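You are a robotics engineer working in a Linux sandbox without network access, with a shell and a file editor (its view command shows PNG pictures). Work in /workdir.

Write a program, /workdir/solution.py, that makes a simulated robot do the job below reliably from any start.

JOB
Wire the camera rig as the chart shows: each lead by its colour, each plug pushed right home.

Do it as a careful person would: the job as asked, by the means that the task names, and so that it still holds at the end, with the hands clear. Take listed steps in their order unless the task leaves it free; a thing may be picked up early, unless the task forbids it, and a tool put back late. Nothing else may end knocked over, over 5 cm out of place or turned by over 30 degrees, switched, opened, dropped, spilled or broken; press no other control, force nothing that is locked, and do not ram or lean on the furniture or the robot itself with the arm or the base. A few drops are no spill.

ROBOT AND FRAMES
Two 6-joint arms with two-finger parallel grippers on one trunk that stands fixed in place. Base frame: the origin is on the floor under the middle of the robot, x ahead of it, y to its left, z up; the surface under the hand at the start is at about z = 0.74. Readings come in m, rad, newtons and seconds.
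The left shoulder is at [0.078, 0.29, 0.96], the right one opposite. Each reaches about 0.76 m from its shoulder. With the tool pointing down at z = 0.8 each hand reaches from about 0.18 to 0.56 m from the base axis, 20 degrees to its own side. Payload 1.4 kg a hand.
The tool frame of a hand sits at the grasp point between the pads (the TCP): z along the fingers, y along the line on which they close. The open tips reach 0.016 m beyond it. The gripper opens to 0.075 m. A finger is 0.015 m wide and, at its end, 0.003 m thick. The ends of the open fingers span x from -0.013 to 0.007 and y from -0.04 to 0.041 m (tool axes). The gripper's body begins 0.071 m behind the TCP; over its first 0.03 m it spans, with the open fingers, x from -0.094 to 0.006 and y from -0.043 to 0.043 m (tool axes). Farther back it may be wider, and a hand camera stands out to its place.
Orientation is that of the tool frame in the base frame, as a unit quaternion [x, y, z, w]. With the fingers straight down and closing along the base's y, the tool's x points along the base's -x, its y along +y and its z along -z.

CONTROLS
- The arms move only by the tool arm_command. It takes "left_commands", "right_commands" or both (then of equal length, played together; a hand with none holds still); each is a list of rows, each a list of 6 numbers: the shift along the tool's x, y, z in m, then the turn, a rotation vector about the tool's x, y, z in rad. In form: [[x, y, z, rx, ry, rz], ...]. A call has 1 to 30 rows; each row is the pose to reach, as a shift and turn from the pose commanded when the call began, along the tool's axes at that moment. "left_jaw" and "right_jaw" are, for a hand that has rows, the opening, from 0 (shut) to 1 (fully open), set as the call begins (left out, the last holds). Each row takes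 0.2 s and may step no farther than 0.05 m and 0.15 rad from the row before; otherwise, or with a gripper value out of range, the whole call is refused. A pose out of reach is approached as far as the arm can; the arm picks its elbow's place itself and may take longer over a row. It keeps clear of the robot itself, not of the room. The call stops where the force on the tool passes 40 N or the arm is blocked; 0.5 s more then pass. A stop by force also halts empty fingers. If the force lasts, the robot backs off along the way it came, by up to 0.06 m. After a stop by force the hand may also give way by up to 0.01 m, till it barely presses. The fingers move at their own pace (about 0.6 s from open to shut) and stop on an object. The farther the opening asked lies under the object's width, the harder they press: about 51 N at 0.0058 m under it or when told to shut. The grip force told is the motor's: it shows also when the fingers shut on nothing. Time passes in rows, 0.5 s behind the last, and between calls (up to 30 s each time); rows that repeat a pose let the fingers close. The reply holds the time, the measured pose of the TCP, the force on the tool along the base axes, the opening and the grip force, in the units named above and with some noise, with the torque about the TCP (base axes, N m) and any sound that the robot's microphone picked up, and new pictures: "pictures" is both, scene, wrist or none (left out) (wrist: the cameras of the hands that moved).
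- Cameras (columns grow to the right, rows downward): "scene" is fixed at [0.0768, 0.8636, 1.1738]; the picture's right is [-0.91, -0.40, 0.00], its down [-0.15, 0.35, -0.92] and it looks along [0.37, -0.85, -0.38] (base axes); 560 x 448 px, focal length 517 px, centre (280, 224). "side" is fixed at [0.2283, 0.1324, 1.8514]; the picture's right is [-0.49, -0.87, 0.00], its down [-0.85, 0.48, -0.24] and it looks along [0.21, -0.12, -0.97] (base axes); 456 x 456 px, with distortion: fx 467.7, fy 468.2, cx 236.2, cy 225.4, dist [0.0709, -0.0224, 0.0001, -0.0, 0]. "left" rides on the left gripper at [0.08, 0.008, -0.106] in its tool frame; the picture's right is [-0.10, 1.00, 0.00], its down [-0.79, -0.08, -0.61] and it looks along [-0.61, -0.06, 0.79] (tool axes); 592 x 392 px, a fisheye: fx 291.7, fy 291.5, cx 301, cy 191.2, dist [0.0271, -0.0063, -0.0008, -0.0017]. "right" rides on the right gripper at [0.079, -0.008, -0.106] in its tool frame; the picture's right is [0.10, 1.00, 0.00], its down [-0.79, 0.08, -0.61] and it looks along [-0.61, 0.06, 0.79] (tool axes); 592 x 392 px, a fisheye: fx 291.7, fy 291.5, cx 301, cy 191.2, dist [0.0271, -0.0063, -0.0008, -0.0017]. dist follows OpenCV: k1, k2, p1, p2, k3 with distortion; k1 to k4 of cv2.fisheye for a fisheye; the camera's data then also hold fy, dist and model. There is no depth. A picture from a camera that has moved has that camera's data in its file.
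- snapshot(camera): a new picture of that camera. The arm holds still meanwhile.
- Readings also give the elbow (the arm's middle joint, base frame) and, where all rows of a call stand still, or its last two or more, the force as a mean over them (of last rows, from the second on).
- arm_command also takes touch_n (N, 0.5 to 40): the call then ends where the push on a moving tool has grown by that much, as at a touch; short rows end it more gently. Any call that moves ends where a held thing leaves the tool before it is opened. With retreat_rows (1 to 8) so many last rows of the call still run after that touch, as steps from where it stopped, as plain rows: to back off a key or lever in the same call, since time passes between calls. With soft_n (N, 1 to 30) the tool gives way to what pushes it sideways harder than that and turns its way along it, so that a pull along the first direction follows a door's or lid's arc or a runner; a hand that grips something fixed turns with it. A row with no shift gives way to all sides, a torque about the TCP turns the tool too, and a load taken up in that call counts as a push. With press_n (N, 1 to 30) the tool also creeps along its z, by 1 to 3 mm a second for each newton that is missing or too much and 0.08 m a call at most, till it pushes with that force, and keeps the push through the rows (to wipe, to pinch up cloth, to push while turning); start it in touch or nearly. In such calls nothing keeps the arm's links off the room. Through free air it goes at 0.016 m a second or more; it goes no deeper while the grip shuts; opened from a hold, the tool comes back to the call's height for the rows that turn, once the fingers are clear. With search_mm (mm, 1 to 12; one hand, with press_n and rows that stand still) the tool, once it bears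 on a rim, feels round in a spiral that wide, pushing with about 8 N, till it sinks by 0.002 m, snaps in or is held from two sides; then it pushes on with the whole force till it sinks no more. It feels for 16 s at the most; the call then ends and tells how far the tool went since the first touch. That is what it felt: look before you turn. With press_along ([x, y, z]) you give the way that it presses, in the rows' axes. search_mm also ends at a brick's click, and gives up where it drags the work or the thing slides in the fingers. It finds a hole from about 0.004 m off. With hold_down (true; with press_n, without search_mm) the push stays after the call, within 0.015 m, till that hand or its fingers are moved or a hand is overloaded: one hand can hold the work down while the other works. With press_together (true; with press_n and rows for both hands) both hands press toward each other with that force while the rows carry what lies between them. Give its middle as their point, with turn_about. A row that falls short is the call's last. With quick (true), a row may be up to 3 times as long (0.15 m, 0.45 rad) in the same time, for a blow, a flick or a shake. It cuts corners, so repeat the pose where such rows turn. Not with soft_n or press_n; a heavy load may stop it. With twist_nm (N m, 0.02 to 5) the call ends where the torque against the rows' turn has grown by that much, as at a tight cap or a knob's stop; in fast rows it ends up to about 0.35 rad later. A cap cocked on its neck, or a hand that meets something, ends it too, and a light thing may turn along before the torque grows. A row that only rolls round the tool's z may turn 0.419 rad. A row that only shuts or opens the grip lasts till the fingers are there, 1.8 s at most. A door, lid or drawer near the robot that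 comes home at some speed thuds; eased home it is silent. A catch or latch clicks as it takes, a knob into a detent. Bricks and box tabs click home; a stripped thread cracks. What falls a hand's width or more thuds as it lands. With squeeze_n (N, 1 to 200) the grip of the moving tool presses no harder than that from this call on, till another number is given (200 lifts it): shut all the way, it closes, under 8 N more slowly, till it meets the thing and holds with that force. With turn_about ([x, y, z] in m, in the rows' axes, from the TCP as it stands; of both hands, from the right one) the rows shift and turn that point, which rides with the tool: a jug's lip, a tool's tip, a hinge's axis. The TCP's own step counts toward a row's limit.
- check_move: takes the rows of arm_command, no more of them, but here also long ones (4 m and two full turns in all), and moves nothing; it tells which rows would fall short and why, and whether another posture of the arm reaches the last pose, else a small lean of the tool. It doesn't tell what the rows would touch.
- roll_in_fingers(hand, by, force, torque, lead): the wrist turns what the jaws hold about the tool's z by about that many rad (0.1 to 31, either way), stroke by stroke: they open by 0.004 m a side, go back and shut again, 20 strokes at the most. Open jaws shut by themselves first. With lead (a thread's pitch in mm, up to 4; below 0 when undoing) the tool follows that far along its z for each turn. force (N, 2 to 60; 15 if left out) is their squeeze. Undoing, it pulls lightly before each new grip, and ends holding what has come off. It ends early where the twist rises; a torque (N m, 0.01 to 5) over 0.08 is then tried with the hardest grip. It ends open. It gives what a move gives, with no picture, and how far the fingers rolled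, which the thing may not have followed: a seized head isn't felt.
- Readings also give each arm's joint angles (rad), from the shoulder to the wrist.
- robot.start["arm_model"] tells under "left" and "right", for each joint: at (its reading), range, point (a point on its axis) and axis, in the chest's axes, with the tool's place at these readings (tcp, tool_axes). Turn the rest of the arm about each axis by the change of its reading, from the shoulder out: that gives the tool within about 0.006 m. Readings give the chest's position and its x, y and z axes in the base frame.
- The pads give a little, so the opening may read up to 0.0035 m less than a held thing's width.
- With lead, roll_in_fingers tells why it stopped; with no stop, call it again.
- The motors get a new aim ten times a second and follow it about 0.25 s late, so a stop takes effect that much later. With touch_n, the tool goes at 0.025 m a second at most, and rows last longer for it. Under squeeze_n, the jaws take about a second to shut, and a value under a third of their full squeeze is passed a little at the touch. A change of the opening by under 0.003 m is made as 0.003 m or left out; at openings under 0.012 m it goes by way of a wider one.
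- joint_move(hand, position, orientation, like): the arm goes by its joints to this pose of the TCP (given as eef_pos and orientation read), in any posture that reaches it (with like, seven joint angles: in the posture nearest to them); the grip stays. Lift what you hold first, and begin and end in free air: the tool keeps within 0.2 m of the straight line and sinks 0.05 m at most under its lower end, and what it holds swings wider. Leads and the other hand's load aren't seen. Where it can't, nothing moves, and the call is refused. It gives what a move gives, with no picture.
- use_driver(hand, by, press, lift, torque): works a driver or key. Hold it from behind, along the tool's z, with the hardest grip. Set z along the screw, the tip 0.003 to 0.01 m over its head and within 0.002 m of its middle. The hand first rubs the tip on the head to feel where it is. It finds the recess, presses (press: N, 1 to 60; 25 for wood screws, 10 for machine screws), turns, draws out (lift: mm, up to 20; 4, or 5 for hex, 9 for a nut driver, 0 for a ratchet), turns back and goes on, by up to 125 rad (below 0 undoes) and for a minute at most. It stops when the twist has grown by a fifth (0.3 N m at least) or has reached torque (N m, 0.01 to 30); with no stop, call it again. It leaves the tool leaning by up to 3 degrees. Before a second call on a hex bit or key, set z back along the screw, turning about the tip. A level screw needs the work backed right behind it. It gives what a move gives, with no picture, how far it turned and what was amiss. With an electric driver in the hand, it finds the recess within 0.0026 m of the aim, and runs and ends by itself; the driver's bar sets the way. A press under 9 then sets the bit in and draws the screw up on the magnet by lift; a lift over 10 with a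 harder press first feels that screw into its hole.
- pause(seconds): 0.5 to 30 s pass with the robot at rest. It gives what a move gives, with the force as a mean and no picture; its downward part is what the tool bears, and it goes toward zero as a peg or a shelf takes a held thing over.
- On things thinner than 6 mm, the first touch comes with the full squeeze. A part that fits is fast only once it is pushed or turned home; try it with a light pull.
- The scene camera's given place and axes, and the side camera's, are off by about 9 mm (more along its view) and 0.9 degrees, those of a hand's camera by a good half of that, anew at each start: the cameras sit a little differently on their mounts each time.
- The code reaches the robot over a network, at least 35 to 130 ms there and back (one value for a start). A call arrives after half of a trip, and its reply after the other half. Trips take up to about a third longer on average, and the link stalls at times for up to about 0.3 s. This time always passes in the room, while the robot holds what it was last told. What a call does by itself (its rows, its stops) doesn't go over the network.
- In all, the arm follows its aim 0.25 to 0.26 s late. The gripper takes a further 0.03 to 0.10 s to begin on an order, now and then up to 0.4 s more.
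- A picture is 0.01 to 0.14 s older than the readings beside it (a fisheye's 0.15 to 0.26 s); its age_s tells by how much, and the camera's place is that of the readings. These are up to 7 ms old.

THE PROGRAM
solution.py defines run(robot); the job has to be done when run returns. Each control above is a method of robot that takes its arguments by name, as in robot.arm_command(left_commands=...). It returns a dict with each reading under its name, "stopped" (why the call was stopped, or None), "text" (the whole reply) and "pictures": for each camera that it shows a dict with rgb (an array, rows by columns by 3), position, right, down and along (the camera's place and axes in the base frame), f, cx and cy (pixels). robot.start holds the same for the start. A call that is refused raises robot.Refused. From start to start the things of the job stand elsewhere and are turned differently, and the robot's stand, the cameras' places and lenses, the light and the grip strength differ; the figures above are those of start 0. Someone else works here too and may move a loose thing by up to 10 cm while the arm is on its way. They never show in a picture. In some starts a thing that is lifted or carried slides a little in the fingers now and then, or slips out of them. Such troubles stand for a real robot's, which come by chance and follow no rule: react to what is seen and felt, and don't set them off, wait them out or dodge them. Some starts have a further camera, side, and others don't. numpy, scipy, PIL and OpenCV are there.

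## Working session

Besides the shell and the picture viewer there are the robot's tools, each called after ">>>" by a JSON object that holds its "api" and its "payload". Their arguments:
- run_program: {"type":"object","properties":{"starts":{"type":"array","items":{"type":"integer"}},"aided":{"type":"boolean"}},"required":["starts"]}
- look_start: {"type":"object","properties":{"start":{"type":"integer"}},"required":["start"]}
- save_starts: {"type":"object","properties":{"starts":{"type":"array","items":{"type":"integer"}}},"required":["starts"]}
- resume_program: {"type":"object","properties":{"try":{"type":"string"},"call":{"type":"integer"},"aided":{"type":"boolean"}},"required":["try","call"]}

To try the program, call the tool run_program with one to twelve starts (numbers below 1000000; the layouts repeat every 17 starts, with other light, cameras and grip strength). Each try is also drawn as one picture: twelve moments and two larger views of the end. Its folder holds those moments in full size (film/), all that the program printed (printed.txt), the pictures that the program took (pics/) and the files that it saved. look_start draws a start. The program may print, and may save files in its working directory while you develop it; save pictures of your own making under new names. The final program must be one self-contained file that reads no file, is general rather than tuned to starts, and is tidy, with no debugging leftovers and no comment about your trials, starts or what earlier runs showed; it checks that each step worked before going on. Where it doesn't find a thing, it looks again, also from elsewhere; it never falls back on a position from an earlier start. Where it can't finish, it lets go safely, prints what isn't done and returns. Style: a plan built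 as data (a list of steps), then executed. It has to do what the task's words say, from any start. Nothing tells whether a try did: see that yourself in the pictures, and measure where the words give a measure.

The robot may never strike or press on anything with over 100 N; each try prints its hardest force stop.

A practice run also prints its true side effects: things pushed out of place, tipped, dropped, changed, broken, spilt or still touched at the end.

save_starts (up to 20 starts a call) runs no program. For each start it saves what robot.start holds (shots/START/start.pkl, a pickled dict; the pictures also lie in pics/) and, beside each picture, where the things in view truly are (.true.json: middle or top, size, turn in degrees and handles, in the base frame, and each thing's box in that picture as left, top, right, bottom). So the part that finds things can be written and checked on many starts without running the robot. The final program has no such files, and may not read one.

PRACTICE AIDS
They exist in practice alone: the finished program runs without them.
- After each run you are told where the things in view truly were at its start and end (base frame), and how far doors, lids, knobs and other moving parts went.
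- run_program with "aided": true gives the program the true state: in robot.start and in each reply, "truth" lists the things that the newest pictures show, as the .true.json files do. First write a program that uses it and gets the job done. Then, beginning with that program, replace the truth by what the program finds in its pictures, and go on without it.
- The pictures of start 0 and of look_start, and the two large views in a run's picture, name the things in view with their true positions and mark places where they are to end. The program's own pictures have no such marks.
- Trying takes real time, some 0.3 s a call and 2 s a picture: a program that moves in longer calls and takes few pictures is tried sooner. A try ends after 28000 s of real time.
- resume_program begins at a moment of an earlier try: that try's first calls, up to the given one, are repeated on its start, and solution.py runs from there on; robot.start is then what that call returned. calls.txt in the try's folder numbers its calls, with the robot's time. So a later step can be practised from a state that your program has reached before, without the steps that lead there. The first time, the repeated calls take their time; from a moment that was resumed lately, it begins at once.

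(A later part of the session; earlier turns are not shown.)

```bash
cd /workdir; sed -n 420,938p lib.py
```

```text
        self.open, self._paint = self.free.copy(), None

    def cover(self, shape, pose):
        """Marks what a plug at pose hides."""
        for part in shape.parts:
            seen = self.camera.inv() @ (pose @ part)
            if seen[:, 2].min() > 0.02:
                hull = cv2.convexHull(self.lens.pixels(seen).round().astype(np.int32))
                cv2.fillConvexPoly(self.open, hull, 0)
                cv2.polylines(self.open, [hull], True, 0, 7)

    def project(self, points, camera=None):
        return self.lens.pixels((camera or self.camera).inv() @ points)

    def paints_at(self, points):
        """The index of the colour seen at each point, or -1 where the gripper hides it."""
        uv = self.project(points)
        return np.where(sample(self.free, uv, cv2.INTER_NEAREST), sample(self.paint, uv, cv2.INTER_NEAREST), np.int8(-1))

    @property
    def paint(self):
        """For each pixel the index of the lead colour that it shows; BARE for the table."""
        if self._paint is None:
            soft = cv2.GaussianBlur(self.rgb, (0, 0), 0.7) + 1
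            red, green, blue = soft.transpose(2, 0, 1)
            clipped_orange = self.glaring & (abs(blue / green - 0.49) < 0.16)
            soft[clipped_orange, 0] = np.maximum(red, 1.7 * green)[clipped_orange]
            samples = np.array([PAINTS[c][0] for c in COLOURS] + [TABLE_RGB], np.float32)
            samples /= np.linalg.norm(samples, axis=1)[:, None]
            paint = (soft @ samples.T).argmax(2).astype(np.uint8)
            white, black = COLOURS.index("white"), COLOURS.index("black")
            neutral = (paint == white) | (paint == black)
            paint[neutral] = np.where(green[neutral] > 75, white, black)
            block = np.ones((3, 3), np.uint8)
            core = cv2.morphologyEx(np.uint8(paint == black), cv2.MORPH_OPEN, block[:2, :2])
            paint[(cv2.dilate(core, block) > 0) & (paint == BARE) & (green < 75)] = black
            self._paint = paint
        return self._paint


# ----------------------------------------------------------------- the plugs

# body length, width, height, rounding; boot length and end diameters; nose length, width, height (mm)
SHAPES = {
    "lan": (32, 17, 14, 2, 13, 8.5, 4.8, 11, 11.8, 8),
    "usb": (32, 17, 12, 2, 12, 8.3, 4.9, 8, 12, 4.5),
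    "jack": (32, 13, 13, 0.8, 13, 8.6, 4.8, 12.5, 3.5, 3.5),
    "dc": (32, 13, 13, 0.8, 13, 8.6, 4.8, 8.5, 5.5, 5.5),
}


def ring(x, diameter, n=28):
    a = np.arange(n) * 2 * np.pi / n
    return np.c_[np.full(n, x), diameter / 2 * np.cos(a), diameter / 2 * np.sin(a)]


class Shape:
    """A kind of plug as three convex parts; its origin is the shoulder, x runs along the nose."""

    def __init__(self, kind, on_edge=False):
        length, width, height, r, boot, d0, d1, nose, nose_w, nose_h = np.array(SHAPES[kind]) * MM
        if on_edge:
            width, height, nose_w, nose_h = height, width, nose_h, nose_w
        self.kind, self.round, self.on_edge = kind, kind in ("jack", "dc"), on_edge
        self.length, self.width, self.height, self.nose, self.boot = length, width, height, nose, boot
        signs = np.array(list(itertools.product((-1, 1), repeat=3)))
        if self.round:
            profile = ((0, 2), (0.3, 0.6), (1, 0))
            body = np.vstack([ring(x, width - cut * r) for inset, cut in profile
                              for x in (-inset * r, inset * r - length)])
            tip = np.vstack([ring(0, nose_w, 16), ring(nose, nose_w, 16)])
        else:
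            bulges = np.array(list(itertools.product((0.0, 1.0), repeat=3))[1:])
            corner = np.array([length, width, height]) / 2 - r + r * bulges / np.linalg.norm(bulges, axis=1)[:, None]
            body = (signs[:, None] * corner).reshape(-1, 3) - [length / 2, 0, 0]
            tip = signs * np.array([nose, nose_w, nose_h]) / 2 + [nose / 2, 0, 0]
        self.parts = [body, np.vstack([ring(-length, d0), ring(-length - boot, d1)]), tip]
        # Only a LAN plug's nose has the colour of its body.
        self.painted = self.parts if kind == "lan" else self.parts[:2]

    def behind(self, x):
        """The same plug, cut down to its boot and the part of its body that lies behind x."""
        cut = copy.copy(self)
        cut.painted = [self.parts[0][self.parts[0][:, 0] < x + 1.5 * MM], self.parts[1]]
        return cut

    def lying(self, x, y, yaw):
        return flat_pose((x, y, TABLE_Z + self.height / 2), yaw)

    def outline(self, view, pose, step=1.5):
        """Points and outward normals along the silhouette of body and boot, where no other painted part adjoins."""
        hulls = []
        for part in self.painted:
            uv = view.project(pose @ part)
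            order = cv2.convexHull(uv.astype(np.float32), returnPoints=False)[:, 0]
            corners = uv[order]
            sides = np.roll(corners, -1, 0) - corners
            lengths = np.linalg.norm(sides, axis=1) + 1e-9
            normals = sides[:, ::-1] * [1, -1] / lengths[:, None]
            normals *= np.sign(((corners - corners.mean(0)) * normals).sum())
            hulls.append((part[order], corners, sides, lengths, normals))
        found = []
        for k, (points, corners, sides, lengths, normals) in enumerate(hulls[:2]):
            run = np.r_[0, np.cumsum(lengths)]
            at = np.arange(step / 2, run[-1], step)
            i = np.searchsorted(run, at) - 1
            share = ((at - run[i]) / lengths[i])[:, None]
            uv, ahead = corners[i] + share * sides[i], np.roll(points, -1, 0)
            keep = np.ones(len(at), bool) if k != 1 else points[i, 0] != ahead[i, 0]
            for m, other in enumerate(hulls):
                if m != k:
                    keep &= ((uv[:, None] - other[1]) * other[4]).sum(2).max(1) > 1.0
            local = points[i] + share * (ahead[i] - points[i])
            found.append(np.c_[local, normals[i]][keep])
        found = np.vstack(found)
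        return pose @ found[:, :3], found[:, 3:]

    def fit(self, view, mix, expected, spread, reaches=(6, 4, 3, 2, 1.5, 1.5), start=None):
        """The plug's pose and the share of its outline that agrees; mix is the mix of RGB that brings it out."""
        pose, prior, agreeing = start or expected, np.linalg.inv(spread), 0.0
        contrast = view.rgb @ np.float32(mix)
        for reach in reaches:
            points, normals = self.outline(view, pose)
            uv = view.project(points)
            use = (sample(view.free, uv, cv2.INTER_NEAREST) > 0) if len(uv) else np.zeros(0, bool)
            if use.sum() < 15:
                return expected, 0.0
            points, normals, uv = points[use], normals[use], uv[use]
            offset, strength = find_edges(contrast, uv, normals, reach)
            slopes = np.einsum("ni,nik->nk", normals, view.lens.motion_slopes(view.camera, points, pose.p))
            step, trust = np.zeros(6), np.clip((strength - 2) / 6, 0, 1)
            for tolerance in (reach, reach / 2, max(0.4, reach / 4)):
                w = trust / (1 + ((offset - slopes @ step) / tolerance) ** 2) ** 2 / 0.6 ** 2
                step = np.linalg.solve(slopes.T @ (w[:, None] * slopes) + prior,
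                                       slopes.T @ (w * offset) - prior @ pose.minus(expected))
            pose = pose.nudged(step)
            agreeing = float(((abs(offset - slopes @ step) < 0.8) & (strength > 2.5)).mean())
        return pose, agreeing

    def seek(self, view, mix, expected, spread):
        """Like fit; where the outline agrees poorly, it also begins from before and behind the expected place."""
        best = self.fit(view, mix, expected, spread)
        for shift in (-0.005, 0.005) if best[1] < 0.7 else ():
            pose, agreeing = self.fit(view, mix, expected, spread, start=expected @ Pose((shift, 0, 0)))
            best = (pose, agreeing) if agreeing > best[1] + 0.1 else best
        return best


def cord_courses():
    """The courses that a seated plug and its cord can take from the socket down to the table, the straightest first."""
    run = np.arange(-42, 150, 4) * MM
    bends = sorted(itertools.product(np.arange(-15, 16, 3) * DEG, range(-12, 13)), key=lambda bend: np.hypot(30 * bend[0], bend[1]))
    headings = np.array([(run > 0) * (turn + curve * run) for turn, curve in bends])
    fall = run.clip(0) / 0.18
    z = -0.039 * (6 * fall ** 2 - 8 * fall ** 3 + 3 * fall ** 4)
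    x, y = (3.9 * MM * np.cumsum(part, 1) for part in (-np.cos(headings), np.sin(headings)))
    return np.stack(np.broadcast_arrays(x, y, z), -1)


COURSES = cord_courses()


class Ground:
    """A view laid flat, a millimetre to the cell, at the height of the lying plugs' axes."""

    LEVEL = TABLE_Z + 6.5 * MM

    def __init__(self, view):
        self.view, eye = view, view.camera.p
        self.xs, self.ys = np.arange(-450, 39) * MM, eye[1] + np.arange(-339, 339) * MM
        grid = np.stack(np.broadcast_arrays(self.xs[None], self.ys[:, None], self.LEVEL), -1)
        uv = cv2.resize(view.project(grid[1::3, 1::3]).astype(np.float32), None, fx=3, fy=3)
        self.paint = sample(view.paint, uv, cv2.INTER_NEAREST)
        self.seen = sample(view.open, uv, cv2.INTER_NEAREST) > 0
        self.seen &= np.linalg.norm(grid - eye, axis=2) < 2.1 * (eye[2] - self.LEVEL)
        self.before_rig = grid[..., 0] < -0.011

    def cells(self, points):
        return (np.asarray(points)[..., :2] - (self.xs[0], self.ys[0])) / MM

    def shows(self, shape, pose):
        """Whether the whole of a plug that lies at pose is in view."""
        xs = np.linspace(-shape.length - shape.boot - 0.004, 0.002, 8)
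        points = pose @ np.array([(x, y, 0) for x in xs for y in (-0.009, 0.009)])
        return sample(self.seen.view(np.uint8), self.cells(points), cv2.INTER_NEAREST).mean() > 0.9

    def plugs(self, colour, shape):
        """Where plugs of a colour seem to lie: (score, pose) pairs."""
        free = self.seen & self.before_rig
        own, table = free & (self.paint == COLOURS.index(colour)), free & (self.paint == BARE)
        inside = (own - 1.0 * table - 0.15 * (free & ~own & ~table)).astype(np.float32)
        outside = own.astype(np.float32)
        mass = cv2.GaussianBlur(outside, (0, 0), 5.0) - cv2.blur(outside, (45, 45))
        found = []
        for _ in range(6):
            _, peak, _, (i, j) = cv2.minMaxLoc(mass)
            if peak < 0.3:
                break
            windows = [cv2.getRectSubPix(layer, (121, 121), (i, j)) for layer in (inside, outside)]
            spot = np.array([self.xs[i], self.ys[j], self.LEVEL])
            matches = sorted((self._match(shape, spot, yaw, windows) for yaw in np.arange(-180, 180, 10) * DEG),
                             key=lambda item: -item[0])
            opposite = next(item for item in matches if item[1].R[:, 0] @ matches[0][1].R[:, 0] < -0.5)
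            score, pose = max(matches[0], opposite,
                              key=lambda item: item[0] + 0.07 * len(self.trail(colour, shape, item[1], 4)))
            cv2.circle(mass, (i, j), 12, 0, -1)
            if score > 0.45:
                found.append((score, pose))
                ends = self.cells(pose @ np.array([[0, 0, 0], [-shape.length, 0, 0]])).round().astype(int)
                cv2.line(mass, tuple(ends[0]), tuple(ends[1]), 0, 24)
        return found

    def trail(self, colour, shape, pose, most=22):
        """Poses along a plug's cord, from its boot on, each heading toward the plug."""
        point, heading, found = pose @ np.array([-shape.length - shape.boot, 0, 0]), pose.yaw, []
        point[2], turns = TABLE_Z + 3 * MM, np.arange(-30, 31, 3) * DEG
        for _ in range(most):
            ways = np.c_[np.cos(heading + turns), np.sin(heading + turns), 0 * turns]
            paints = self.view.paints_at(point - ways[:, None] * np.arange(3, 25, 1.0)[:, None] * MM)
            shares = np.where(paints == COLOURS.index(colour), 1, 0.35 * (paints != BARE)).mean(1)
            best = (gaussian_filter1d(shares, 2.0, mode="constant") - 0.1 * turns ** 2).argmax()
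            if shares[best] < 0.5:
                break
            point, heading = point - 6 * MM * ways[best], heading + turns[best]
            found.append(flat_pose(point, heading))
        return found

    def _match(self, shape, spot, yaw, windows):
        """The best place near spot for a plug that points along yaw, and its score."""
        middle, eye = shape.lying(0, 0, yaw) @ Pose((shape.length / 2, 0, 0)), self.view.camera.p
        masks = np.zeros((3, 101, 101), np.uint8)
        for mask, part in zip(masks, shape.painted):
            rays = middle.shifted(*spot[:2]) @ part - eye
            corners = ((eye + rays * ((self.LEVEL - eye[2]) / rays[:, 2:]) - spot)[:, :2] / MM + 50) * 16
            cv2.fillConvexPoly(mask, cv2.convexHull(corners.astype(np.int32)), 1, shift=4)
        plug = masks.max(0)
        rim = np.float32(cv2.dilate(plug, np.ones((9, 9), np.uint8)) - plug)
        core = np.float32(cv2.erode(masks[0], np.ones((2, 2), np.uint8)) + 2 * (masks[1] > masks[0]))
        scores = cv2.matchTemplate(windows[0], core, cv2.TM_CCORR) - cv2.matchTemplate(windows[1], rim, cv2.TM_CCORR)
        _, score, _, (u, v) = cv2.minMaxLoc(scores / core.sum())
        return score, middle.shifted(spot[0] + (u - 10) * MM, spot[1] + (v - 10) * MM)


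# ------------------------------------------------------------------ the arms

JOINTS = [0, 1, 3, 4, 5, 6]
ELBOW = 2


class Chain:
    """An arm's kinematics in the base frame."""

    def __init__(self, start, side):
        model = start["arm_model"][side]
        chest = Pose(start["chest position"], np.array(start["chest axes"], float).T)
        self.rest = np.array(model["at"])[JOINTS]
        self.limits = np.array(model["range"])[JOINTS]
        self.points = chest @ np.array(model["point"])[JOINTS]
        axes = np.array(model["axis"])[JOINTS] @ chest.R.T
        self.axes = axes / np.linalg.norm(axes, axis=1)[:, None]
        tool = chest @ Pose(model["tcp"], np.array(model["tool_axes"]).T)
        self.tool = Pose(tool.p, Rotation.from_matrix(tool.R).as_matrix())

    def forward(self, q):
        """The tool's pose and its Jacobian."""
        link, points, axes = Pose(), [], []
        for axis, point, angle in zip(self.axes, self.points, q - self.rest):
            points.append(link @ point)
            axes.append(link.R @ axis)
            turn = rotation(axis * angle)
            link = link @ Pose(point - turn @ point, turn)
        tool = link @ self.tool
        return tool, np.vstack([np.cross(axes, tool.p - np.array(points)).T, np.transpose(axes)])

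    def inverse(self, pose, q):
        """Joint angles near q that come as close to pose as the arm can."""
        for _ in range(30):
            tool, slopes = self.forward(q)
            miss = pose.minus(tool)
            if abs(miss).max() < 1e-6:
                break
            step = np.linalg.solve(slopes.T @ slopes + 1e-5 * np.eye(6), slopes.T @ miss)
            q = np.clip(q + step * min(1, 0.3 / abs(step).max()), *self.limits.T)
        return q


class Hand:
    """One arm with its camera.

    The joints' readings are off by a steady bias and by play that changes as they move;
    a Kalman filter estimates both, and the base's pose in the rig's frame, from pictures.
    """

    PLAY = np.array([2.0, 2.0, 2.0, 3.0, 2.5, 2.5]) * 1e-3
    BACKLASH = np.array([2.8, 1.1, 0.5, 0.5, 0.5, 0.5]) * 1e-3
    FRICTION = np.array([2.8, 13.0, 4.8, 5.0, 5.6, 3.5]) * 1e-3
    STIFFNESS = np.array([80.0, 80.0, 80.0, 10.0, 10.0, 10.0])

    def __init__(self, robot, side, front):
        self.robot, self.side, self.front = robot, side, front
        self.sign = 1 if side == "left" else -1
        self.chain = Chain(robot.start, side)
        self.q = self.motors = self.chain.rest
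        self.state = np.zeros(12)
        self.spread = np.diag(np.r_[np.full(6, 0.035), self.PLAY, 0.03, 0.03, 0.02, 0.003, 0.003, 0.06] ** 2)
        self.base = Pose()
        self.sag, self.drag = np.zeros(6), self.FRICTION + self.BACKLASH
        self.lag_spread = np.array([np.diag([0.25 * drag, 0.3 * drag]) ** 2 for drag in self.drag])
        self.load, self.sounds, self.stopped, self.adrift = None, [], None, False
        self.read(robot.start)
        self.aim, self.commanded = self.q, self.chain.forward(self.q)[0]
        picture = robot.start["pictures"][side]
        axes = Rotation.from_matrix(np.array([picture[k] for k in ("right", "down", "along")]).T)
        self.mount = self.commanded.inv() @ Pose(picture["position"], axes.as_matrix())
        self.table = TABLE_RGB

    def read(self, reply, aims=()):
        """Takes in the readings of a reply; aims tell the way that the motors went to get there."""
        self.reply = reply
        reading = Pose(reply[self.side + "_eef_pos"], Rotation.from_quat(reply[self.side + "_orientation"]).as_matrix())
        counts = np.array(reply[self.side + "_joint angles"])[JOINTS]
        tool, slopes = self.chain.forward(counts)
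        weights = np.repeat([0.12 * MM, 0.0008], 3) ** -2
        normal = slopes.T @ (weights[:, None] * slopes) + np.eye(6) / 0.0006 ** 2
        motors = counts + np.linalg.solve(normal, slopes.T @ (weights * reading.minus(tool)))
        q, self.motors = self._follow(aims, motors), motors
        kept = np.r_[np.ones(6), np.exp(-abs(q - self.q) / 0.02 - 0.05), np.ones(6)]
        self.state = self.state * kept[:12]
        self.spread = self.spread * np.outer(kept, kept)
        self.spread[6:12, 6:12] += np.diag(self.PLAY ** 2 * (1 - kept[6:12] ** 2))
        self.spread[:6, :6] += np.eye(6) * 1e-5 * np.linalg.norm(q - self.q)
        self.q = q
        self.width = reply[self.side + "_gripper_width"]
        self.force = self.base.R @ reply.get(self.side + "_mean force", reply[self.side + "_contact_force"])

    def _follow(self, aims, motors):
        """Where the links have come to, as they trail the motors by the gears' backlash."""
        path, friction, q = [self.motors], self.drag - self.BACKLASH, self.q
        for aim in aims:
            path.append(np.clip(path[-1], aim + self.sag - friction, aim + self.sag + friction))
        travel = np.cumsum(abs(np.diff(path, axis=0, prepend=path[:1])), 0)
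        for place in (*(path + (motors - path[-1]) * travel / (travel[-1] + 1e-9)), motors):
            q = np.clip(q, place - self.BACKLASH, place + self.BACKLASH)
        return q

    @property
    def bias(self):
        return self.state[:6] + self.state[6:]

    @property
    def tool(self):
        """Where the fingers truly are, in the rig's frame."""
        return self.base @ self.chain.forward(self.q + self.bias)[0]

    def joints_for(self, pose, near=None):
        """Joint readings at which the fingers are at pose."""
        return self.chain.inverse(self.base.inv() @ pose, (self.q if near is None else near) + self.bias) - self.bias

    def _camera_model(self):
        """The camera's expected pose, and how it changes with the filter's state."""
        tool, slopes = self.chain.forward(self.q + self.bias)
        camera = tool @ self.mount
        slopes[:3] -= skew(camera.p - tool.p) @ slopes[3:]
        slopes = np.vstack([self.base.R @ slopes[:3], self.base.R @ slopes[3:]])
        camera = self.base @ camera
        by_base = np.eye(6)
        by_base[:3, 3:] = -skew(camera.p - self.base.p)
        return camera, np.hstack([slopes, slopes, by_base])

    def view(self, picture):
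        table = table_colour(picture["rgb"])
        self.table = self.table if table is None else table
        view = View(picture, self.mount, self.width, self.table)
        view.camera = self.tool @ self.mount
        return view

    def sight(self, view, least=6):
        """Corrects the filter by the rig's lettering in view; tells whether enough of it was found."""
        expected, slopes = self._camera_model()
        spread = slopes @ self.spread @ slopes.T
        camera, covariance, view.patches = self.front.track(view, expected, spread)
        view.sighted = view.patches >= least
        if view.sighted:
            gain = self.spread @ slopes.T @ np.linalg.inv(spread)
            for _ in range(3):
                step = gain @ camera.minus(self._camera_model()[0])
                self.state, self.base = self.state + step[:12], self.base.nudged(step[12:])
            self.spread = self.spread - gain @ (spread - covariance) @ gain.T
        view.camera = self.tool @ self.mount
        return view.sighted

    def find_rig(self, view):
        """Looks for the rig anywhere in view; tells whether it was found."""
        loose, best = np.diag(np.repeat([0.03, 0.05], 3) ** 2), (0, None)
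        for rig in self.front.guesses(view, view.camera):
            camera, _, patches = self.front.track(view, rig.inv() @ view.camera, loose, (8, 8, 4, 2))
            best = max(best, (patches, camera), key=lambda item: item[0])
        if best[0] < 16:
            return False
        self.base = Pose(best[1].p - view.camera.p)
        _, slopes = self._camera_model()
        gain = self.spread @ slopes.T @ np.linalg.inv(slopes @ self.spread @ slopes.T)
        for _ in range(5):
            step = gain @ best[1].minus(self._camera_model()[0])
            self.state, self.base = self.state + step[:12], self.base.nudged(step[12:])
        if not self.sight(view):
            self.state, self.base = np.zeros(12), Pose()
        return view.sighted

    def reaches(self, pose, margin=0.01):
        """Whether the arm reaches pose with some room to spare, clear of the trunk and the other arm."""
        wrist = self.base.inv() @ pose @ np.array([0.05, 0, -0.16])
        if wrist[0] < 0.215 or self.sign * wrist[1] < -0.13:
            return False
        outward = pose.p - self.base @ self.chain.points[1]
        far = pose.shifted(*(margin * outward / np.linalg.norm(outward)))
        q = self.joints_for(far, self.chain.rest)
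        miss = far.minus(self.base @ self.chain.forward(q + self.bias)[0])
        return abs(miss).max() < 1e-4 and abs(q[:, None] - self.chain.limits).min() > 0.06 and q[ELBOW] > 0.5

    def send(self, aims, jaw=None, look=False, free=0, **options):
        """Plays joint aims as rows, the first free of them in free air; gives the view at their end if look is set."""
        rows, last = [], self.commanded
        longest = np.array([0.048, 0.145]) * (3 if options.get("quick") else 1)
        for k, aim in enumerate(aims):
            span = self.chain.forward(aim)[0].minus(last)
            n = max(1, int(np.ceil((np.linalg.norm(span.reshape(2, 3), axis=1) / longest).max())))
            rows += [(last.nudged(span * (i + 1) / n), k) for i in range(n)]
            last = rows[-1][0]
        if jaw is not None:
            options[self.side + "_jaw"] = float(np.clip(jaw / 0.075, 0, 1))
        self.stopped = None
        while rows and not self.stopped:
            part, rows = rows[:30], rows[30:]
            options[self.side + "_commands"] = [(self.commanded.inv() @ pose).minus(Pose()).tolist() for pose, _ in part]
            reply = self.robot.arm_command(pictures="wrist" if look and not rows else "none", **options)
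            self.aim, self.commanded, short = aims[part[-1][1]], part[-1][0], "out of reach" in reply["text"]
            self.stopped = reply["stopped"] or short
            self.read(reply, [aims[k] for _, k in part if k < free and not self.stopped])
            self.sounds += re.findall(r"[a-z]+", str(reply.get("heard", "")))
        if self.stopped:
            self.aim, self.commanded, self.adrift = self.motors, self.chain.forward(self.motors)[0], True
            if short:
                self.resync()
        if look:
            pictures = (self.robot.snapshot(camera=self.side) if rows else reply)["pictures"]
            return self.view(pictures[self.side])

    def resync(self):
        """A stop leaves the commanded pose known only roughly; this sets it anew. The hand must be in free air."""
        if self.adrift:
            with contextlib.suppress(self.robot.Refused):
                self.read(self.robot.joint_move(
                    hand=self.side, position=self.commanded.p.tolist(), like=list(self.reply[self.side + "_joint angles"]),
                    orientation=Rotation.from_matrix(self.commanded.R).as_quat().tolist()))
                self.adrift = False

    def heard(self, *sounds):
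        """Whether one of these sounds came since they were last asked for."""
        before, self.sounds = self.sounds, [sound for sound in self.sounds if sound not in sounds]
        return before != self.sounds

    def lead_for(self, force, point):
        """How far the joints' aims must lead for the tool to press with force at point."""
        tool, slopes = self.chain.forward(self.q + self.bias)
        force, arm = self.base.R.T @ force, self.base.inv() @ point - tool.p
        return slopes.T @ np.r_[force, np.cross(arm, force)] / self.STIFFNESS

    def _lines(self, waypoints, slow=0):
        """Joint readings along straight lines through poses, leg by leg; the last legs, slow of them, go gently."""
        legs, last = [[self.q]], self.tool
        for i, pose in enumerate(waypoints):
            span, leg = pose.minus(last), legs[-1][-1:]
            stride = 0.005 if i >= len(waypoints) - slow else 0.035
            n = int(np.ceil(max(np.linalg.norm(span[:3]) / stride, np.linalg.norm(span[3:]) / 0.1, 1)))
            for k in range(1, n + 1):
                leg.append(self.joints_for(last.nudged(span * k / n), leg[-1]))
            legs.append(leg[1:])
            last = pose
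        return legs

    def _led(self, path):
        """Aims that lead each joint by its friction along a path of readings."""
        return [q - self.sag + np.clip((q - before) / 5e-4, -1, 1) * self.drag for before, q in zip(path, path[1:])]

    def _play(self, aims, press=None, hold=2, **options):
        """Plays aims in free air and stays at the last; press is a further lead on the joints there."""
        rows = aims + ([] if press is None else [aims[-1] + press / 2, aims[-1] + press])
        return self.send(rows + rows[-1:] * hold, free=len(aims), **options)

    def move(self, *waypoints, slow=0, press=None, **options):
        """Goes in straight lines through poses."""
        legs = self._lines(waypoints, slow)
        path = sum(legs, [])
        view = self._play(self._led(path), press, **options)
        if press is None and not self.adrift:
            moved = (abs(path[-1] - legs[-2][-1]) > 0.008) & (abs(path[-1] - path[-2]) > 5e-4)
            self._learn(self.aim - self.q, np.sign(path[-1] - path[-2]), moved)
        return view

    def land(self, *waypoints, press=None):
        """Takes a run at the last, short leg, so that the play of every joint is taken up the same way each time."""
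        path = sum(self._lines(waypoints[:-2]), [])
        start, goal = (self.joints_for(pose, path[-1]) for pose in waypoints[-2:])
        way = np.where(goal > start, 1, -1)
        swing = start - way * np.maximum(abs(goal - start), 0.007)
        aims = self._led(path) + [swing - self.sag - way * self.drag] * 2
        aims += [start + (goal - start) * share - self.sag + way * self.drag for share in (0, 0, 1 / 3, 2 / 3, 1)]
        return self._play(aims, press, look=True)

    def _learn(self, lag, way, moved):
        """Adapts the sag and friction of the joints that moved to how far they lag."""
        for j in np.flatnonzero(moved):
            slope, spread = np.array([-1.0, way[j]]), self.lag_spread[j] + np.diag([3e-4, 2e-4]) ** 2
            doubt = np.sqrt(slope @ spread @ slope + 0.003 ** 2)
            gain = spread @ slope / doubt ** 2
            step = gain * np.clip(lag[j] - slope @ (self.sag[j], self.drag[j]), -2 * doubt, 2 * doubt)
            self.sag[j], self.drag[j] = self.sag[j] + step[0], max(self.drag[j] + step[1], self.BACKLASH[j] + 0.001)
            self.lag_spread[j] = spread - np.outer(gain, slope @ spread)
```

```bash
cd /workdir; sed -n 1,430p job.py
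```

```text
from lib import *  #dev

# -------------------------------------------------------------- loose plugs

TILT = 27 * DEG
HOLD_AT = 23.5 * MM
ON_TABLE = np.diag([0.004, 0.004, 0.0003, 0.005, 0.005, 0.2]) ** 2
BRIGHT = (1.0, 0.0, 0.0)
IN_SOCKET = np.diag([0.004, 0.0008, 0.0006, 0.02, 0.05, 0.03]) ** 2


def socket_pose(socket):
    return Pose((0, SOCKETS[socket][1] * MM, 0))


def spread_about(pose, view, sizes):
    """A covariance from sizes along and across the line of sight to pose, and about pose's axes."""
    ray = (pose.p - view.camera.p) / np.linalg.norm(pose.p - view.camera.p)
    along, across, *turns = np.array(sizes) ** 2
    spread = np.zeros((6, 6))
    spread[:3, :3] = across * np.eye(3) + (along - across) * np.outer(ray, ray)
    spread[3:, 3:] = pose.R @ np.diag(turns) @ pose.R.T
    return spread


def spread_in_hand(pose, view, sizes):
    """A covariance for a held plug: sizes along, up and across the line of sight, and about its axes at the grip."""
    ray = (pose.p - view.camera.p) / np.linalg.norm(pose.p - view.camera.p)
    up = np.cross(ray, pose.R[:, 1]) / np.linalg.norm(np.cross(ray, pose.R[:, 1]))
    root = np.zeros((6, 6))
    root[:3, :3] = np.c_[ray, up, np.cross(ray, up)] * sizes[:3] * MM
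    root[3:, 3:] = pose.R * sizes[3:] * DEG
    root[:3, 3:] = -skew(HOLD_AT * pose.R[:, 0]) @ root[3:, 3:]
    return root @ root.T


def pinched(held):
    """The pose that the pads force on a plug which lay at held in the tool's frame."""
    ahead = held.R[:, 0] * (1, 0, 1) / np.hypot(held.R[0, 0], held.R[2, 0])
    return Pose(held.p * (1, 0, 1), np.c_[ahead, (0, 1, 0), np.cross(ahead, (0, 1, 0))])


def slide(pose, view, axis, by):
    """pose, moved along the line of sight till its coordinate axis has changed by so much."""
    ray = pose.p - view.camera.p
    return pose.shifted(*(ray * by / ray[axis]))


def lattice(xs, ys, z):
    return np.array([(x, y, z) for x in xs for y in ys])


def gaps(points, others):
    """For each point, how far the nearest of the others is, as seen from above."""
    return np.linalg.norm(points[:, None, :2] - others[:, :2], axis=2).min(1, initial=1.0)


def intrusion(points, sockets):
    """How far points lie inside the strip of the table over which the cords of some sockets will hang."""
    ys = [socket_pose(socket).p[1] for socket in sockets]
    margin = np.interp(points[..., 0], (-0.13, -0.05), (0.016, 0.03))
    return margin + np.minimum(max(ys) - points[..., 1], points[..., 1] - min(ys))


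class Grip:
    """A way to take a lead with the fingertips on the table; tool is given in the plug's frame."""

    def __init__(self, shape, spot=Pose((-HOLD_AT, 0, 0)), tilt=TILT, flipped=False, clutter=0.0):
        self.spot, self.tilt, self.flipped, self.clutter = spot, tilt, flipped, clutter
        self.on_body = spot.p[0] > -shape.length
        self.width = shape.width if self.on_body else 6 * MM
        self.jaw = self.width + (7 * MM if clutter > 0.05 and self.on_body else 11 * MM)
        heading = flat_pose(spot.p, spot.yaw + np.pi * flipped)
        tool = heading @ tool_pose((-10 * MM * np.sin(tilt), 0, 0), 0, tilt)
        self.tool = tool.shifted(z=-shape.height / 2 - (tool @ FINGER)[:, 2].min())


class Plug:
    """A loose plug as it was last seen."""

    def __init__(self, colour, shape, pose, score, ground):
        self.colour, self.shape, self.pose, self.score, self.ground = colour, shape, pose, score, ground
        self.mix, self.lead, self.on_edge = PAINTS[colour][1], np.zeros(2), False
        self.trail = ground.trail(colour, shape, pose)
        self.beside = ground.view.free.copy()
        for part in shape.parts:
            hull = cv2.convexHull(ground.view.project(pose @ part).round().astype(np.int32))
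            cv2.fillConvexPoly(self.beside, hull, 0)
            cv2.polylines(self.beside, [hull], True, 0, 4)
        self.grip = Grip(shape, clutter=self.clutter(Pose((-HOLD_AT, 0, 0)), shape.width))
        top = ground.view.paints_at(pose @ lattice(np.arange(-30, -2) * MM, (-0.002, 0.002), shape.height / 2))
        neutral = (COLOURS.index("white"), COLOURS.index("black"), BARE, -1)
        self.covered = float((~np.isin(top, (COLOURS.index(colour), *neutral))).mean())
        around = ground.view.paints_at(pose @ lattice(np.arange(-40, 20, 3) * MM, (-0.025, -0.016, 0.016, 0.025), 0))
        self.on_table = (around == BARE).sum() > 0.25 * (around >= 0).sum()
        self.paints = ground.view.paints_at(self.line())

    @property
    def middle(self):
        return self.pose @ np.array([-self.shape.length / 2, 0, 0])

    def spine(self, pose=None):
        """Points from the nose to the end of the boot."""
        return (pose or self.pose) @ lattice(np.linspace(self.shape.nose, -self.shape.length - self.shape.boot, 10), (0,), 0)

    def line(self, steps=None):
        """Points a millimetre apart along the plug and on along its cord, for so many steps of its trail."""
        corners = np.array([*self.spine(), *(pose.p for pose in self.trail[:steps])])
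        return np.linspace(corners[:-1], corners[1:], 6, endpoint=False, axis=1).reshape(-1, 3)

    def lies_under(self, other):
        """Whether another plug, or the first part of its cord, was seen to lie on this one's cord."""
        crossing = gaps(self.line(), other.line(10)) < 0.005
        return other.colour != self.colour and (self.paints[crossing] == COLOURS.index(other.colour)).sum() >= 3

    def heading_at(self, place):
        """The heading that the stiff cord will give the plug once it is moved to place."""
        tail = (self.trail or [self.pose])[-1] @ np.array([0.006 * len(self.trail) - 0.15, 0, 0])
        before, after = (complex(*(point - tail)[:2]) for point in (self.pose.p, place))
        return float(np.clip(self.pose.yaw + 1.2 * np.angle(after / before), -0.9, 0.9))

    def clutter(self, spot, width):
        """The share of the room for the fingers at spot that is taken by other things."""
        gaps = width / 2 + np.arange(1.5, 9) * MM
        room = self.pose @ spot @ lattice(np.arange(-8, 8.1, 1.5) * MM, np.r_[gaps, -gaps], 0)
        room[:, 2] = TABLE_Z + 2.5 * MM
        view = self.ground.view
        shown = sample(self.beside, view.project(room), cv2.INTER_NEAREST) > 0
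        return float((shown & (view.paints_at(room) != BARE)).sum() / max(shown.sum(), len(room) / 2))

    def gone_in(self, view):
        """Whether a view shows the bare table where the plug lay."""
        body = self.pose @ lattice(np.arange(-30, -1) * MM, (-0.003, 0, 0.003), 0)
        return (view.paints_at(body) == BARE).mean() > 0.5

    def grips(self):
        """The ways to take hold of the plug or its cord, in order to move it."""
        spots = [(Pose((-back * MM, 0, 0)), self.shape.width) for back in (10, 17, 24, 29)]
        spots += [(Pose((-43 * MM, 0, 0)), 8 * MM)] + [(self.pose.inv() @ pose, 7 * MM) for pose in self.trail]
        for spot, width in spots:
            clutter = self.clutter(spot, width)
            for tilt, flipped in itertools.product(np.array([-12, 8, 24, 35]) * DEG, (False, True)):
                yield Grip(self.shape, spot, tilt, flipped, clutter)


# ------------------------------------------------------------------- the job

# The chart, from right to left; this is also the order of work, so that each cord comes to lie on the finished ones.
WIRING = {
    "orange": ("LAMP/POWER", "SUPPLY/LAMP"),
    "black": ("SUPPLY/TRIGGER", "TRIGGER/POWER"),
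    "purple": ("TRIGGER/SYNC B", "CAMERA B/SYNC"),
    "yellow": ("TRIGGER/SYNC A", "CAMERA A/SYNC"),
    "green": ("CAMERA B/DATA", "RECORDER/CAM B"),
    "red": ("CAMERA A/DATA", "RECORDER/CAM A"),
    "white": ("RECORDER/LAN", "NETWORK/LAN"),
}
CLEAR_Z = 0.04
LIFT = 0.02
# x and z of the tool, its tilt and its opening, for looks at the table
LOOKOUTS = [(-0.17, 0.09, 0, 0.0), (-0.09, 0.04, 15, 0.075), (-0.24, 0.10, -15, 0.0), (-0.12, 0.04, 32, 0.075)]
# where the nose is aimed, try by try, in mm to the left of and above a socket's middle
AIMS = [(0, 0.4), (0, 0.4), (0, -0.8), (0, 1.6), (1.3, 0.4), (-1.3, 0.4), (0, -2), (0, 2.8)]
MOST_SETBACKS = 50
# newtons, row by row
FEEL = (4, 7.5, 7.5)
PUSHES = [(10, 20, 30, 25, 11, 3, 3), (11, 23, 33, 26, 12, 3, 3), (12, 25, 36, 26, 12, 3, 3)]


class Setback(Exception):
    """A step that did not work out."""


class Job:
    """The state of the work. Its steps may give further steps, which are then taken first."""

    def __init__(self, robot):
        self.robot, self.front = robot, Front()
        self.troubles = (Setback, robot.Refused, ValueError, cv2.error)
        self.hands = {side: Hand(robot, side, self.front) for side in ("left", "right")}
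        self.wiring = {socket: colour for colour, ends in WIRING.items() for socket in ends}
        self.shapes = {colour: Shape(SOCKETS[socket][0]) for socket, colour in self.wiring.items()}
        self.postures = {colour: [shape] + [Shape(shape.kind, on_edge=True)] * (not shape.round)
                         for colour, shape in self.shapes.items()}
        self.courses = {socket: np.zeros(len(COURSES)) for socket in SOCKETS}
        self.loose, self.awkward, self.stale, self.topples = [], set(), False, 0
        self.seated, self.proud = set(), set()
        self.tries, self.clearings, self.searches, self.checks = Counter(), Counter(), Counter(), 0
        self.tried_spots, self.checked = [], False
        self.hand = None

    # ---- moving about

    def use(self, side):
        """Makes the hand of a side the working one, with the other one out of its way."""
        if self.hand and self.hand.side != side:
            self.park(self.hand.side)
        self.hand = self.hands[side]
        return self.hand

    def go(self, *waypoints, **options):
        view = self.hand.move(*waypoints, **options)
        if self.hand.stopped:
            raise Setback("the arm met something")
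        return view

    def look(self, *waypoints, **options):
        return self.settle(self.go(*waypoints, look=True, **options))

    def settle(self, view):
        """Places a view by the rig's lettering, with the known plugs left out."""
        for socket in self.seated:
            view.cover(self.shapes[self.wiring[socket]], socket_pose(socket))
        if self.hand.load:
            view.cover(self.hand.load.shape, self.hand.tool @ self.hand.load.held)
        before = view.camera  #dev
        self.hand.sight(view)
        view.jump = dd(view.camera.minus(before))  #dev
        return view

    def route(self, goal):
        """Waypoints to goal that pass over everything on the table."""
        here = self.hand.tool
        rise = [here.shifted(z=CLEAR_Z - here.p[2])] if here.p[2] < CLEAR_Z - 0.008 else []
        drop = [goal.shifted(z=CLEAR_Z - goal.p[2])] if goal.p[2] < CLEAR_Z - 0.008 else []
        return rise + drop + [goal]

    def sides_near(self, y):
        """Both sides, first the one that is nearer to a place along the rig."""
        place = self.hands["left"].base.inv() @ np.array([0, y, 0])
        return ("left", "right") if place[1] > 0 else ("right", "left")

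    def clearance(self, points):
        """How far points stay from the devices and the seated plugs."""
        boxes = [((0.1, 0, -0.011), (0.105, 0.42, 0.053))]
        for socket in self.seated:
            shape, y = self.shapes[self.wiring[socket]], socket_pose(socket).p[1]
            boxes += [((-0.016, y, -0.001), (0.017, shape.width / 2, shape.height / 2 + 0.001)),
                      ((-0.043, y, -0.002), (0.011, 0.005, 0.006))]
        middles, halves = np.array(boxes).transpose(1, 0, 2)
        beyond = abs(points[:, None] - middles) - halves
        return (np.linalg.norm(beyond.clip(0), axis=2) + beyond.max(2).clip(None, 0)).min()

    def hanging(self):
        """Points along the seated plugs and their cords, as far as these are in the air."""
        cords = [socket_pose(socket) @ COURSES[self.courses[socket].argmax()] for socket in self.seated]
        return np.reshape(cords, (-1, 3))

    def sidestep(self, pose, grip, toward):
        """The shift from a grip at which the fingers come down with no hanging cord between them, best on the side of y = toward."""
        spot, cords = pose @ grip.spot, self.hanging()
        ahead, aside, _ = (spot.inv() @ cords[cords[:, 2] > TABLE_Z + 0.011]).T
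        shifts = [shift * spot.R[:, 1] for shift in np.arange(-20, 21) * 2 * MM
                  if (abs(aside[abs(ahead) < 0.026] - shift) > grip.jaw / 2 + 0.005).all()]
        return min(shifts, key=lambda shift: np.linalg.norm(shift) - 0.3 * shift[1] * np.sign(toward - spot.p[1]), default=None)

    def allows(self, side, pose, grip):
        """Whether a hand can take a grip on a plug at pose, clear of the devices, the seated plugs and their cords."""
        tool = pose @ grip.tool
        return (abs(tool.yaw) < 110 * DEG and self.clearance(tool @ gripper_points(grip.jaw)) > 0.0025
                and self.sidestep(pose, grip, 0.0) is not None and self.hands[side].reaches(tool))

    # ---- keeping track of the plugs

    def missing(self, colour):
        """How many plugs of a colour are still to be plugged in."""
        return sum(self.wiring[socket] == colour for socket in self.wiring.keys() - self.seated)

    def lying(self, colour):
        return [plug for plug in self.loose if plug.colour == colour]

    def note(self, view):
        """Brings the list of loose plugs up to date from a view; gives those that it shows."""
        ground, fresh = Ground(view), []
        for socket in self.seated:
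            if abs(socket_pose(socket).p[1] - view.camera.p[1]) < 0.16:
                paints = view.paints_at(socket_pose(socket) @ COURSES)
                fit = (paints == COLOURS.index(self.wiring[socket])) - 0.5 * (paints >= 0)
                self.courses[socket] = 0.4 * self.courses[socket] + fit.mean(1)
        for colour, shape in ((colour, shape) for colour in WIRING if self.missing(colour) for shape in self.postures[colour]):
            lenient = self.searches[colour] > 1
            for score, pose in ground.plugs(colour, shape):
                pose, agreeing = shape.fit(view, PAINTS[colour][1], pose, ON_TABLE, reaches=(3, 2, 1.5))
                plug = Plug(colour, shape, flat_pose(pose.p, pose.yaw), score + 0.5 * agreeing - 0.08 * shape.on_edge, ground)
                plain = ground.shows(shape, pose) and score > 0.55 and agreeing > 0.4 and (len(plug.trail) > 1 or score > 0.7)
                if plug.on_table and abs(pose.p[1]) < 0.58 and pose.p[0] > -0.3 and (plain or lenient and len(plug.trail) > 3):
                    fresh.append(plug)
        older = [plug for plug in self.loose if not plug.gone_in(view)]
        self.loose = []
        for plug in sorted(fresh, key=lambda plug: -plug.score) + older:
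            apart = all(np.linalg.norm(plug.middle - other.middle) > 0.011 for other in self.loose)
            if apart and len(self.lying(plug.colour)) < self.missing(plug.colour):
                self.loose.append(plug)
        D.keep('note', view, [(p.shape, p.pose) for p in self.loose], f"{view.patches} {view.jump}", ' '.join(f"{p.colour[:2]}{'E'*p.shape.on_edge}({p.pose.p[0]*1e3:.0f},{p.pose.p[1]*1e3:.0f},{p.pose.yaw/DEG:.0f} s{p.score:.2f} c{p.grip.clutter:.2f} v{p.covered:.2f} t{len(p.trail)})" for p in fresh if p in self.loose))  #dev
        return [plug for plug in fresh if plug in self.loose]

    def plug_in(self, view, socket):
        """The pose of the plug that is seen in a socket, or None."""
        colour, hole = self.wiring[socket], socket_pose(socket)
        shape = self.shapes[colour].behind(0)
        mix = BRIGHT if colour == "white" else PAINTS[colour][1]
        fits = [shape.fit(view, mix, hole.shifted(-out), IN_SOCKET, reaches=(4, 3, 2, 1.5)) for out in (0, 0.006)]
        if max(agreeing for _, agreeing in fits) < 0.7 and colour != "white":
            askew = [flat_pose(hole.p + (0.003, 0, 0), yaw * DEG) @ Pose((-0.004, 0, 0)) for yaw in (-20, -10, 10, 20)]
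            fits += [shape.fit(view, mix, pose, IN_SOCKET, reaches=(4, 3, 2, 1.5)) for pose in askew]
        pose, agreeing = max(fits, key=lambda fit: fit[1] + 4 * fit[0].p[0].clip(None, 0))
        body = view.paints_at(pose @ lattice(np.arange(-29, -3) * MM, (-0.003, 0, 0.003), 0.003))
        boot = view.paints_at(pose @ lattice(np.arange(-48, -40) * MM, (-0.001, 0, 0.001), 0))
        share = (boot != BARE).mean() if colour == "white" else (body == COLOURS.index(colour)).mean()
        D.keep('seat', view, [(shape, pose)], socket, view.patches, pp(hole.inv() @ pose), round(agreeing, 2), round(share, 2), np.array([f[0].p[0] * 1e3 for f in fits]))  #dev
        return pose if share > 0.5 and agreeing > (0.5 if colour == "white" else 0.3) else None

    @staticmethod
    def home(pose):
        """Whether a plug that is seen at pose sits deep and straight in its socket."""
        return pose is not None and pose.p[0] > -0.0015 and abs(pose.yaw) < 2 * DEG

    # ---- choosing what to do

    def fitter(self, plug, socket, pose=None):
        """The side that can take a plug as it lies, or from pose, and put it into socket; or None."""
        hole, pose = socket_pose(socket), pose or plug.pose
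        for side in self.sides_near((2 * hole.p[1] + pose.p[1]) / 3):
            if self.allows(side, pose, plug.grip) and self.hands[side].reaches(hole @ plug.grip.tool, 0.025):
                return side

    def strip(self, socket, plug):
        """The sockets whose cords a loose plug has to keep clear of, once socket is filled."""
        return (socket,) if self.wiring[socket] == plug.colour else WIRING[self.wiring[socket]]

    def in_way(self, plug, socket):
        """The other loose plugs that lie on this one's lead, or would lie under it if it were put into socket."""
        others = [other for other in self.loose if other is not plug and self.clearings[socket] < 4]
        return [other for other in others if intrusion(other.spine(), self.strip(socket, other)).max() > 0
                or any(end.lies_under(other) for end in self.lying(plug.colour))]

    def cost(self, plug, socket):
        """How unpromising it is to put plug into socket next."""
        left = socket == WIRING[plug.colour][1]
        crossed = any((other.middle[1] > plug.middle[1]) == left for other in self.lying(plug.colour) if other is not plug)
        return (len(self.in_way(plug, socket)) + 2 * crossed + 0.5 * left + 0.3 * self.tries[socket]
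                + 1.5 * plug.grip.clutter + 4 * plug.covered)

    def tow_grip(self, plug):
        """The best side and grip for moving a plug to a handier place."""
        def cost(grip):
            spot, heading = plug.pose @ grip.spot.p, (plug.pose @ grip.tool).yaw
            tried = sum(np.linalg.norm(spot - other) < 0.01 for other in self.tried_spots)
            overhung = gaps(spot[None], self.hanging())[0] < 0.012
            return (4 * grip.clutter + 8 * abs(grip.spot.p[0] + HOLD_AT) + 0.4 * (not grip.on_body) + 0.3 * tried
                    + 0.3 * overhung + 0.4 * abs(grip.tilt - 20 * DEG) + 0.15 * heading ** 2)

        for grip in sorted(plug.grips(), key=cost):
            for side in self.sides_near(plug.middle[1]):
                if self.allows(side, plug.pose, grip):
                    return side, grip
        raise Setback("there is no way to take hold of the plug")

    def free_place(self, plug, least, planned):
        """A clear place for the held plug, at least so far from where it lay and away from filled and planned sockets."""
        ground, hand, y = plug.ground, self.hand, socket_pose(plug.socket).p[1]
        taken = np.where(ground.seen, ~np.isin(ground.paint, (BARE, COLOURS.index(plug.colour))), 0.2).astype(np.float32)
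        for other in self.loose:
            end = other.trail[-1] if other.trail else other.pose @ Pose((-0.05, 0, 0))
            for line, width in ((other.spine(), 16), (np.vstack([other.line(), end @ np.array([-0.05, 0, 0])]), 8)):
                cv2.polylines(taken, [ground.cells(line).round().astype(np.int32)], False, 1.0, width)
        crowd = cv2.blur(taken, (11, 41))
        places = lattice(np.arange(-0.14, -0.054, 0.006), plug.pose.p[1] + np.arange(-0.2, 0.2, 0.004), 0)
        poses = [plug.shape.lying(*place[:2], plug.heading_at(place)) for place in places]
        spines = np.array([plug.spine(pose) for pose in poses])
        shifts = spines.mean(1)[:, :2] - plug.spine().mean(0)[:2]
        costs = 6 * sample(crowd, ground.cells(spines), cv2.INTER_NEAREST).mean(1)
        costs += 6 * np.linalg.norm(shifts, axis=1) + 2 * (np.linalg.norm(shifts, axis=1) < least)
        clearing = any(self.wiring[socket] != plug.colour for socket in planned)
        costs += 2 * (shifts[:, 1] < least) if clearing else 1.5 * abs(places[:, 1] - y)
        costs += 0 if plug.taken.on_body else 60 * (abs(shifts[:, 1]) + shifts[:, 0]).clip(0)
        for mate in self.lying(plug.colour):
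            costs += 0.8 * ((plug.middle[1] + shifts[:, 1] > mate.middle[1]) != (plug.middle[1] > mate.middle[1]))
        depths = [intrusion(spines, self.strip(socket, plug)).max(1) for socket in self.seated | planned]
        costs += np.interp(np.max(depths, 0), (-0.016, 0, 0.02, 0.2), (0, 1.2, 2.4, 5)) if depths else 0
        for pose, kept in itertools.product([poses[i] for i in costs.argsort()[:300]], (1, 0.5, 0)):
            pose = flat_pose(pose.p, kept * pose.yaw)
            tool = pose @ plug.taken.tool
            turn = abs(tool.yaw - (plug.pose @ plug.taken.tool).yaw)
            clear = self.clearance(tool @ gripper_points(plug.taken.jaw)) > 0.004
            if turn < 170 * DEG and clear and hand.reaches(tool) and self.fitter(plug, plug.socket, pose.shifted(0.01)):
                return pose
        return plug.pose

    # ---- steps: getting ready

    def park(self, side):
        hand = self.hand = self.hands[side]
        hand.move(*self.route(hand.base @ tool_pose((0.33, 0.42 * hand.sign, 0.97), 0, 10 * DEG)), hold=0)
        self.hand = None

    def calibrate(self, side):
        """Finds how the hand's camera sits, and where the rig stands."""
        hand = self.use(side)
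        nominal = hand.mount  #dev
        for x, y, tilt in ((0.38, 0.2, 20), (0.36, 0.3, 8), (0.33, 0.13, 28)):
            shots = []
            for jaw in (0.075, 0.052, 0.03):
                self.go(tool_pose((x, y * hand.sign, 0.86), 0, tilt * DEG), jaw=jaw, hold=4, look=True)
                shots.append((hand.reply["pictures"][side], hand.width))
            mount, agreeing = fit_mount(shots, hand.mount)
            if agreeing > 0.7:
                break
        if agreeing < 0.5:
            raise Setback("the fingers are not to be made out")
        hand.mount = mount
        view = hand.view(shots[-1][0])
        others = [(0.40, 0.12, 0.85, 28), (0.37, 0.28, 0.85, 22), (0.44, 0.2, 0.88, 20), (0.35, 0.1, 0.84, 25)]
        while not hand.find_rig(view):
            if not others:
                raise Setback("the rig is not in view")
            x, y, z, tilt = others.pop(0)
            view = self.go(tool_pose((x, y * hand.sign, z), 0, tilt * DEG), jaw=0.0, look=True)
        D.keep('rig', view, [], side, 'mount', dd(hand.mount.minus(nominal)), round(agreeing, 2), view.patches, pp(hand.base.inv()))  #dev
        for y in (0.33, 0.08):
            view = self.look(tool_pose((-0.11, y * hand.sign, 0.04), 0, 25 * DEG))
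            D.keep('cal', view, [], view.patches, view.jump)  #dev

    def survey(self, side):
        for y in (0.06, 0.18, 0.30, 0.42):
            self.look_out(y * self.hands[side].sign, LOOKOUTS[0], side)

    def look_out(self, y, lookout, side):
        x, z, tilt, jaw = lookout
        goal = tool_pose((x, y, z), 0, tilt * DEG)
```

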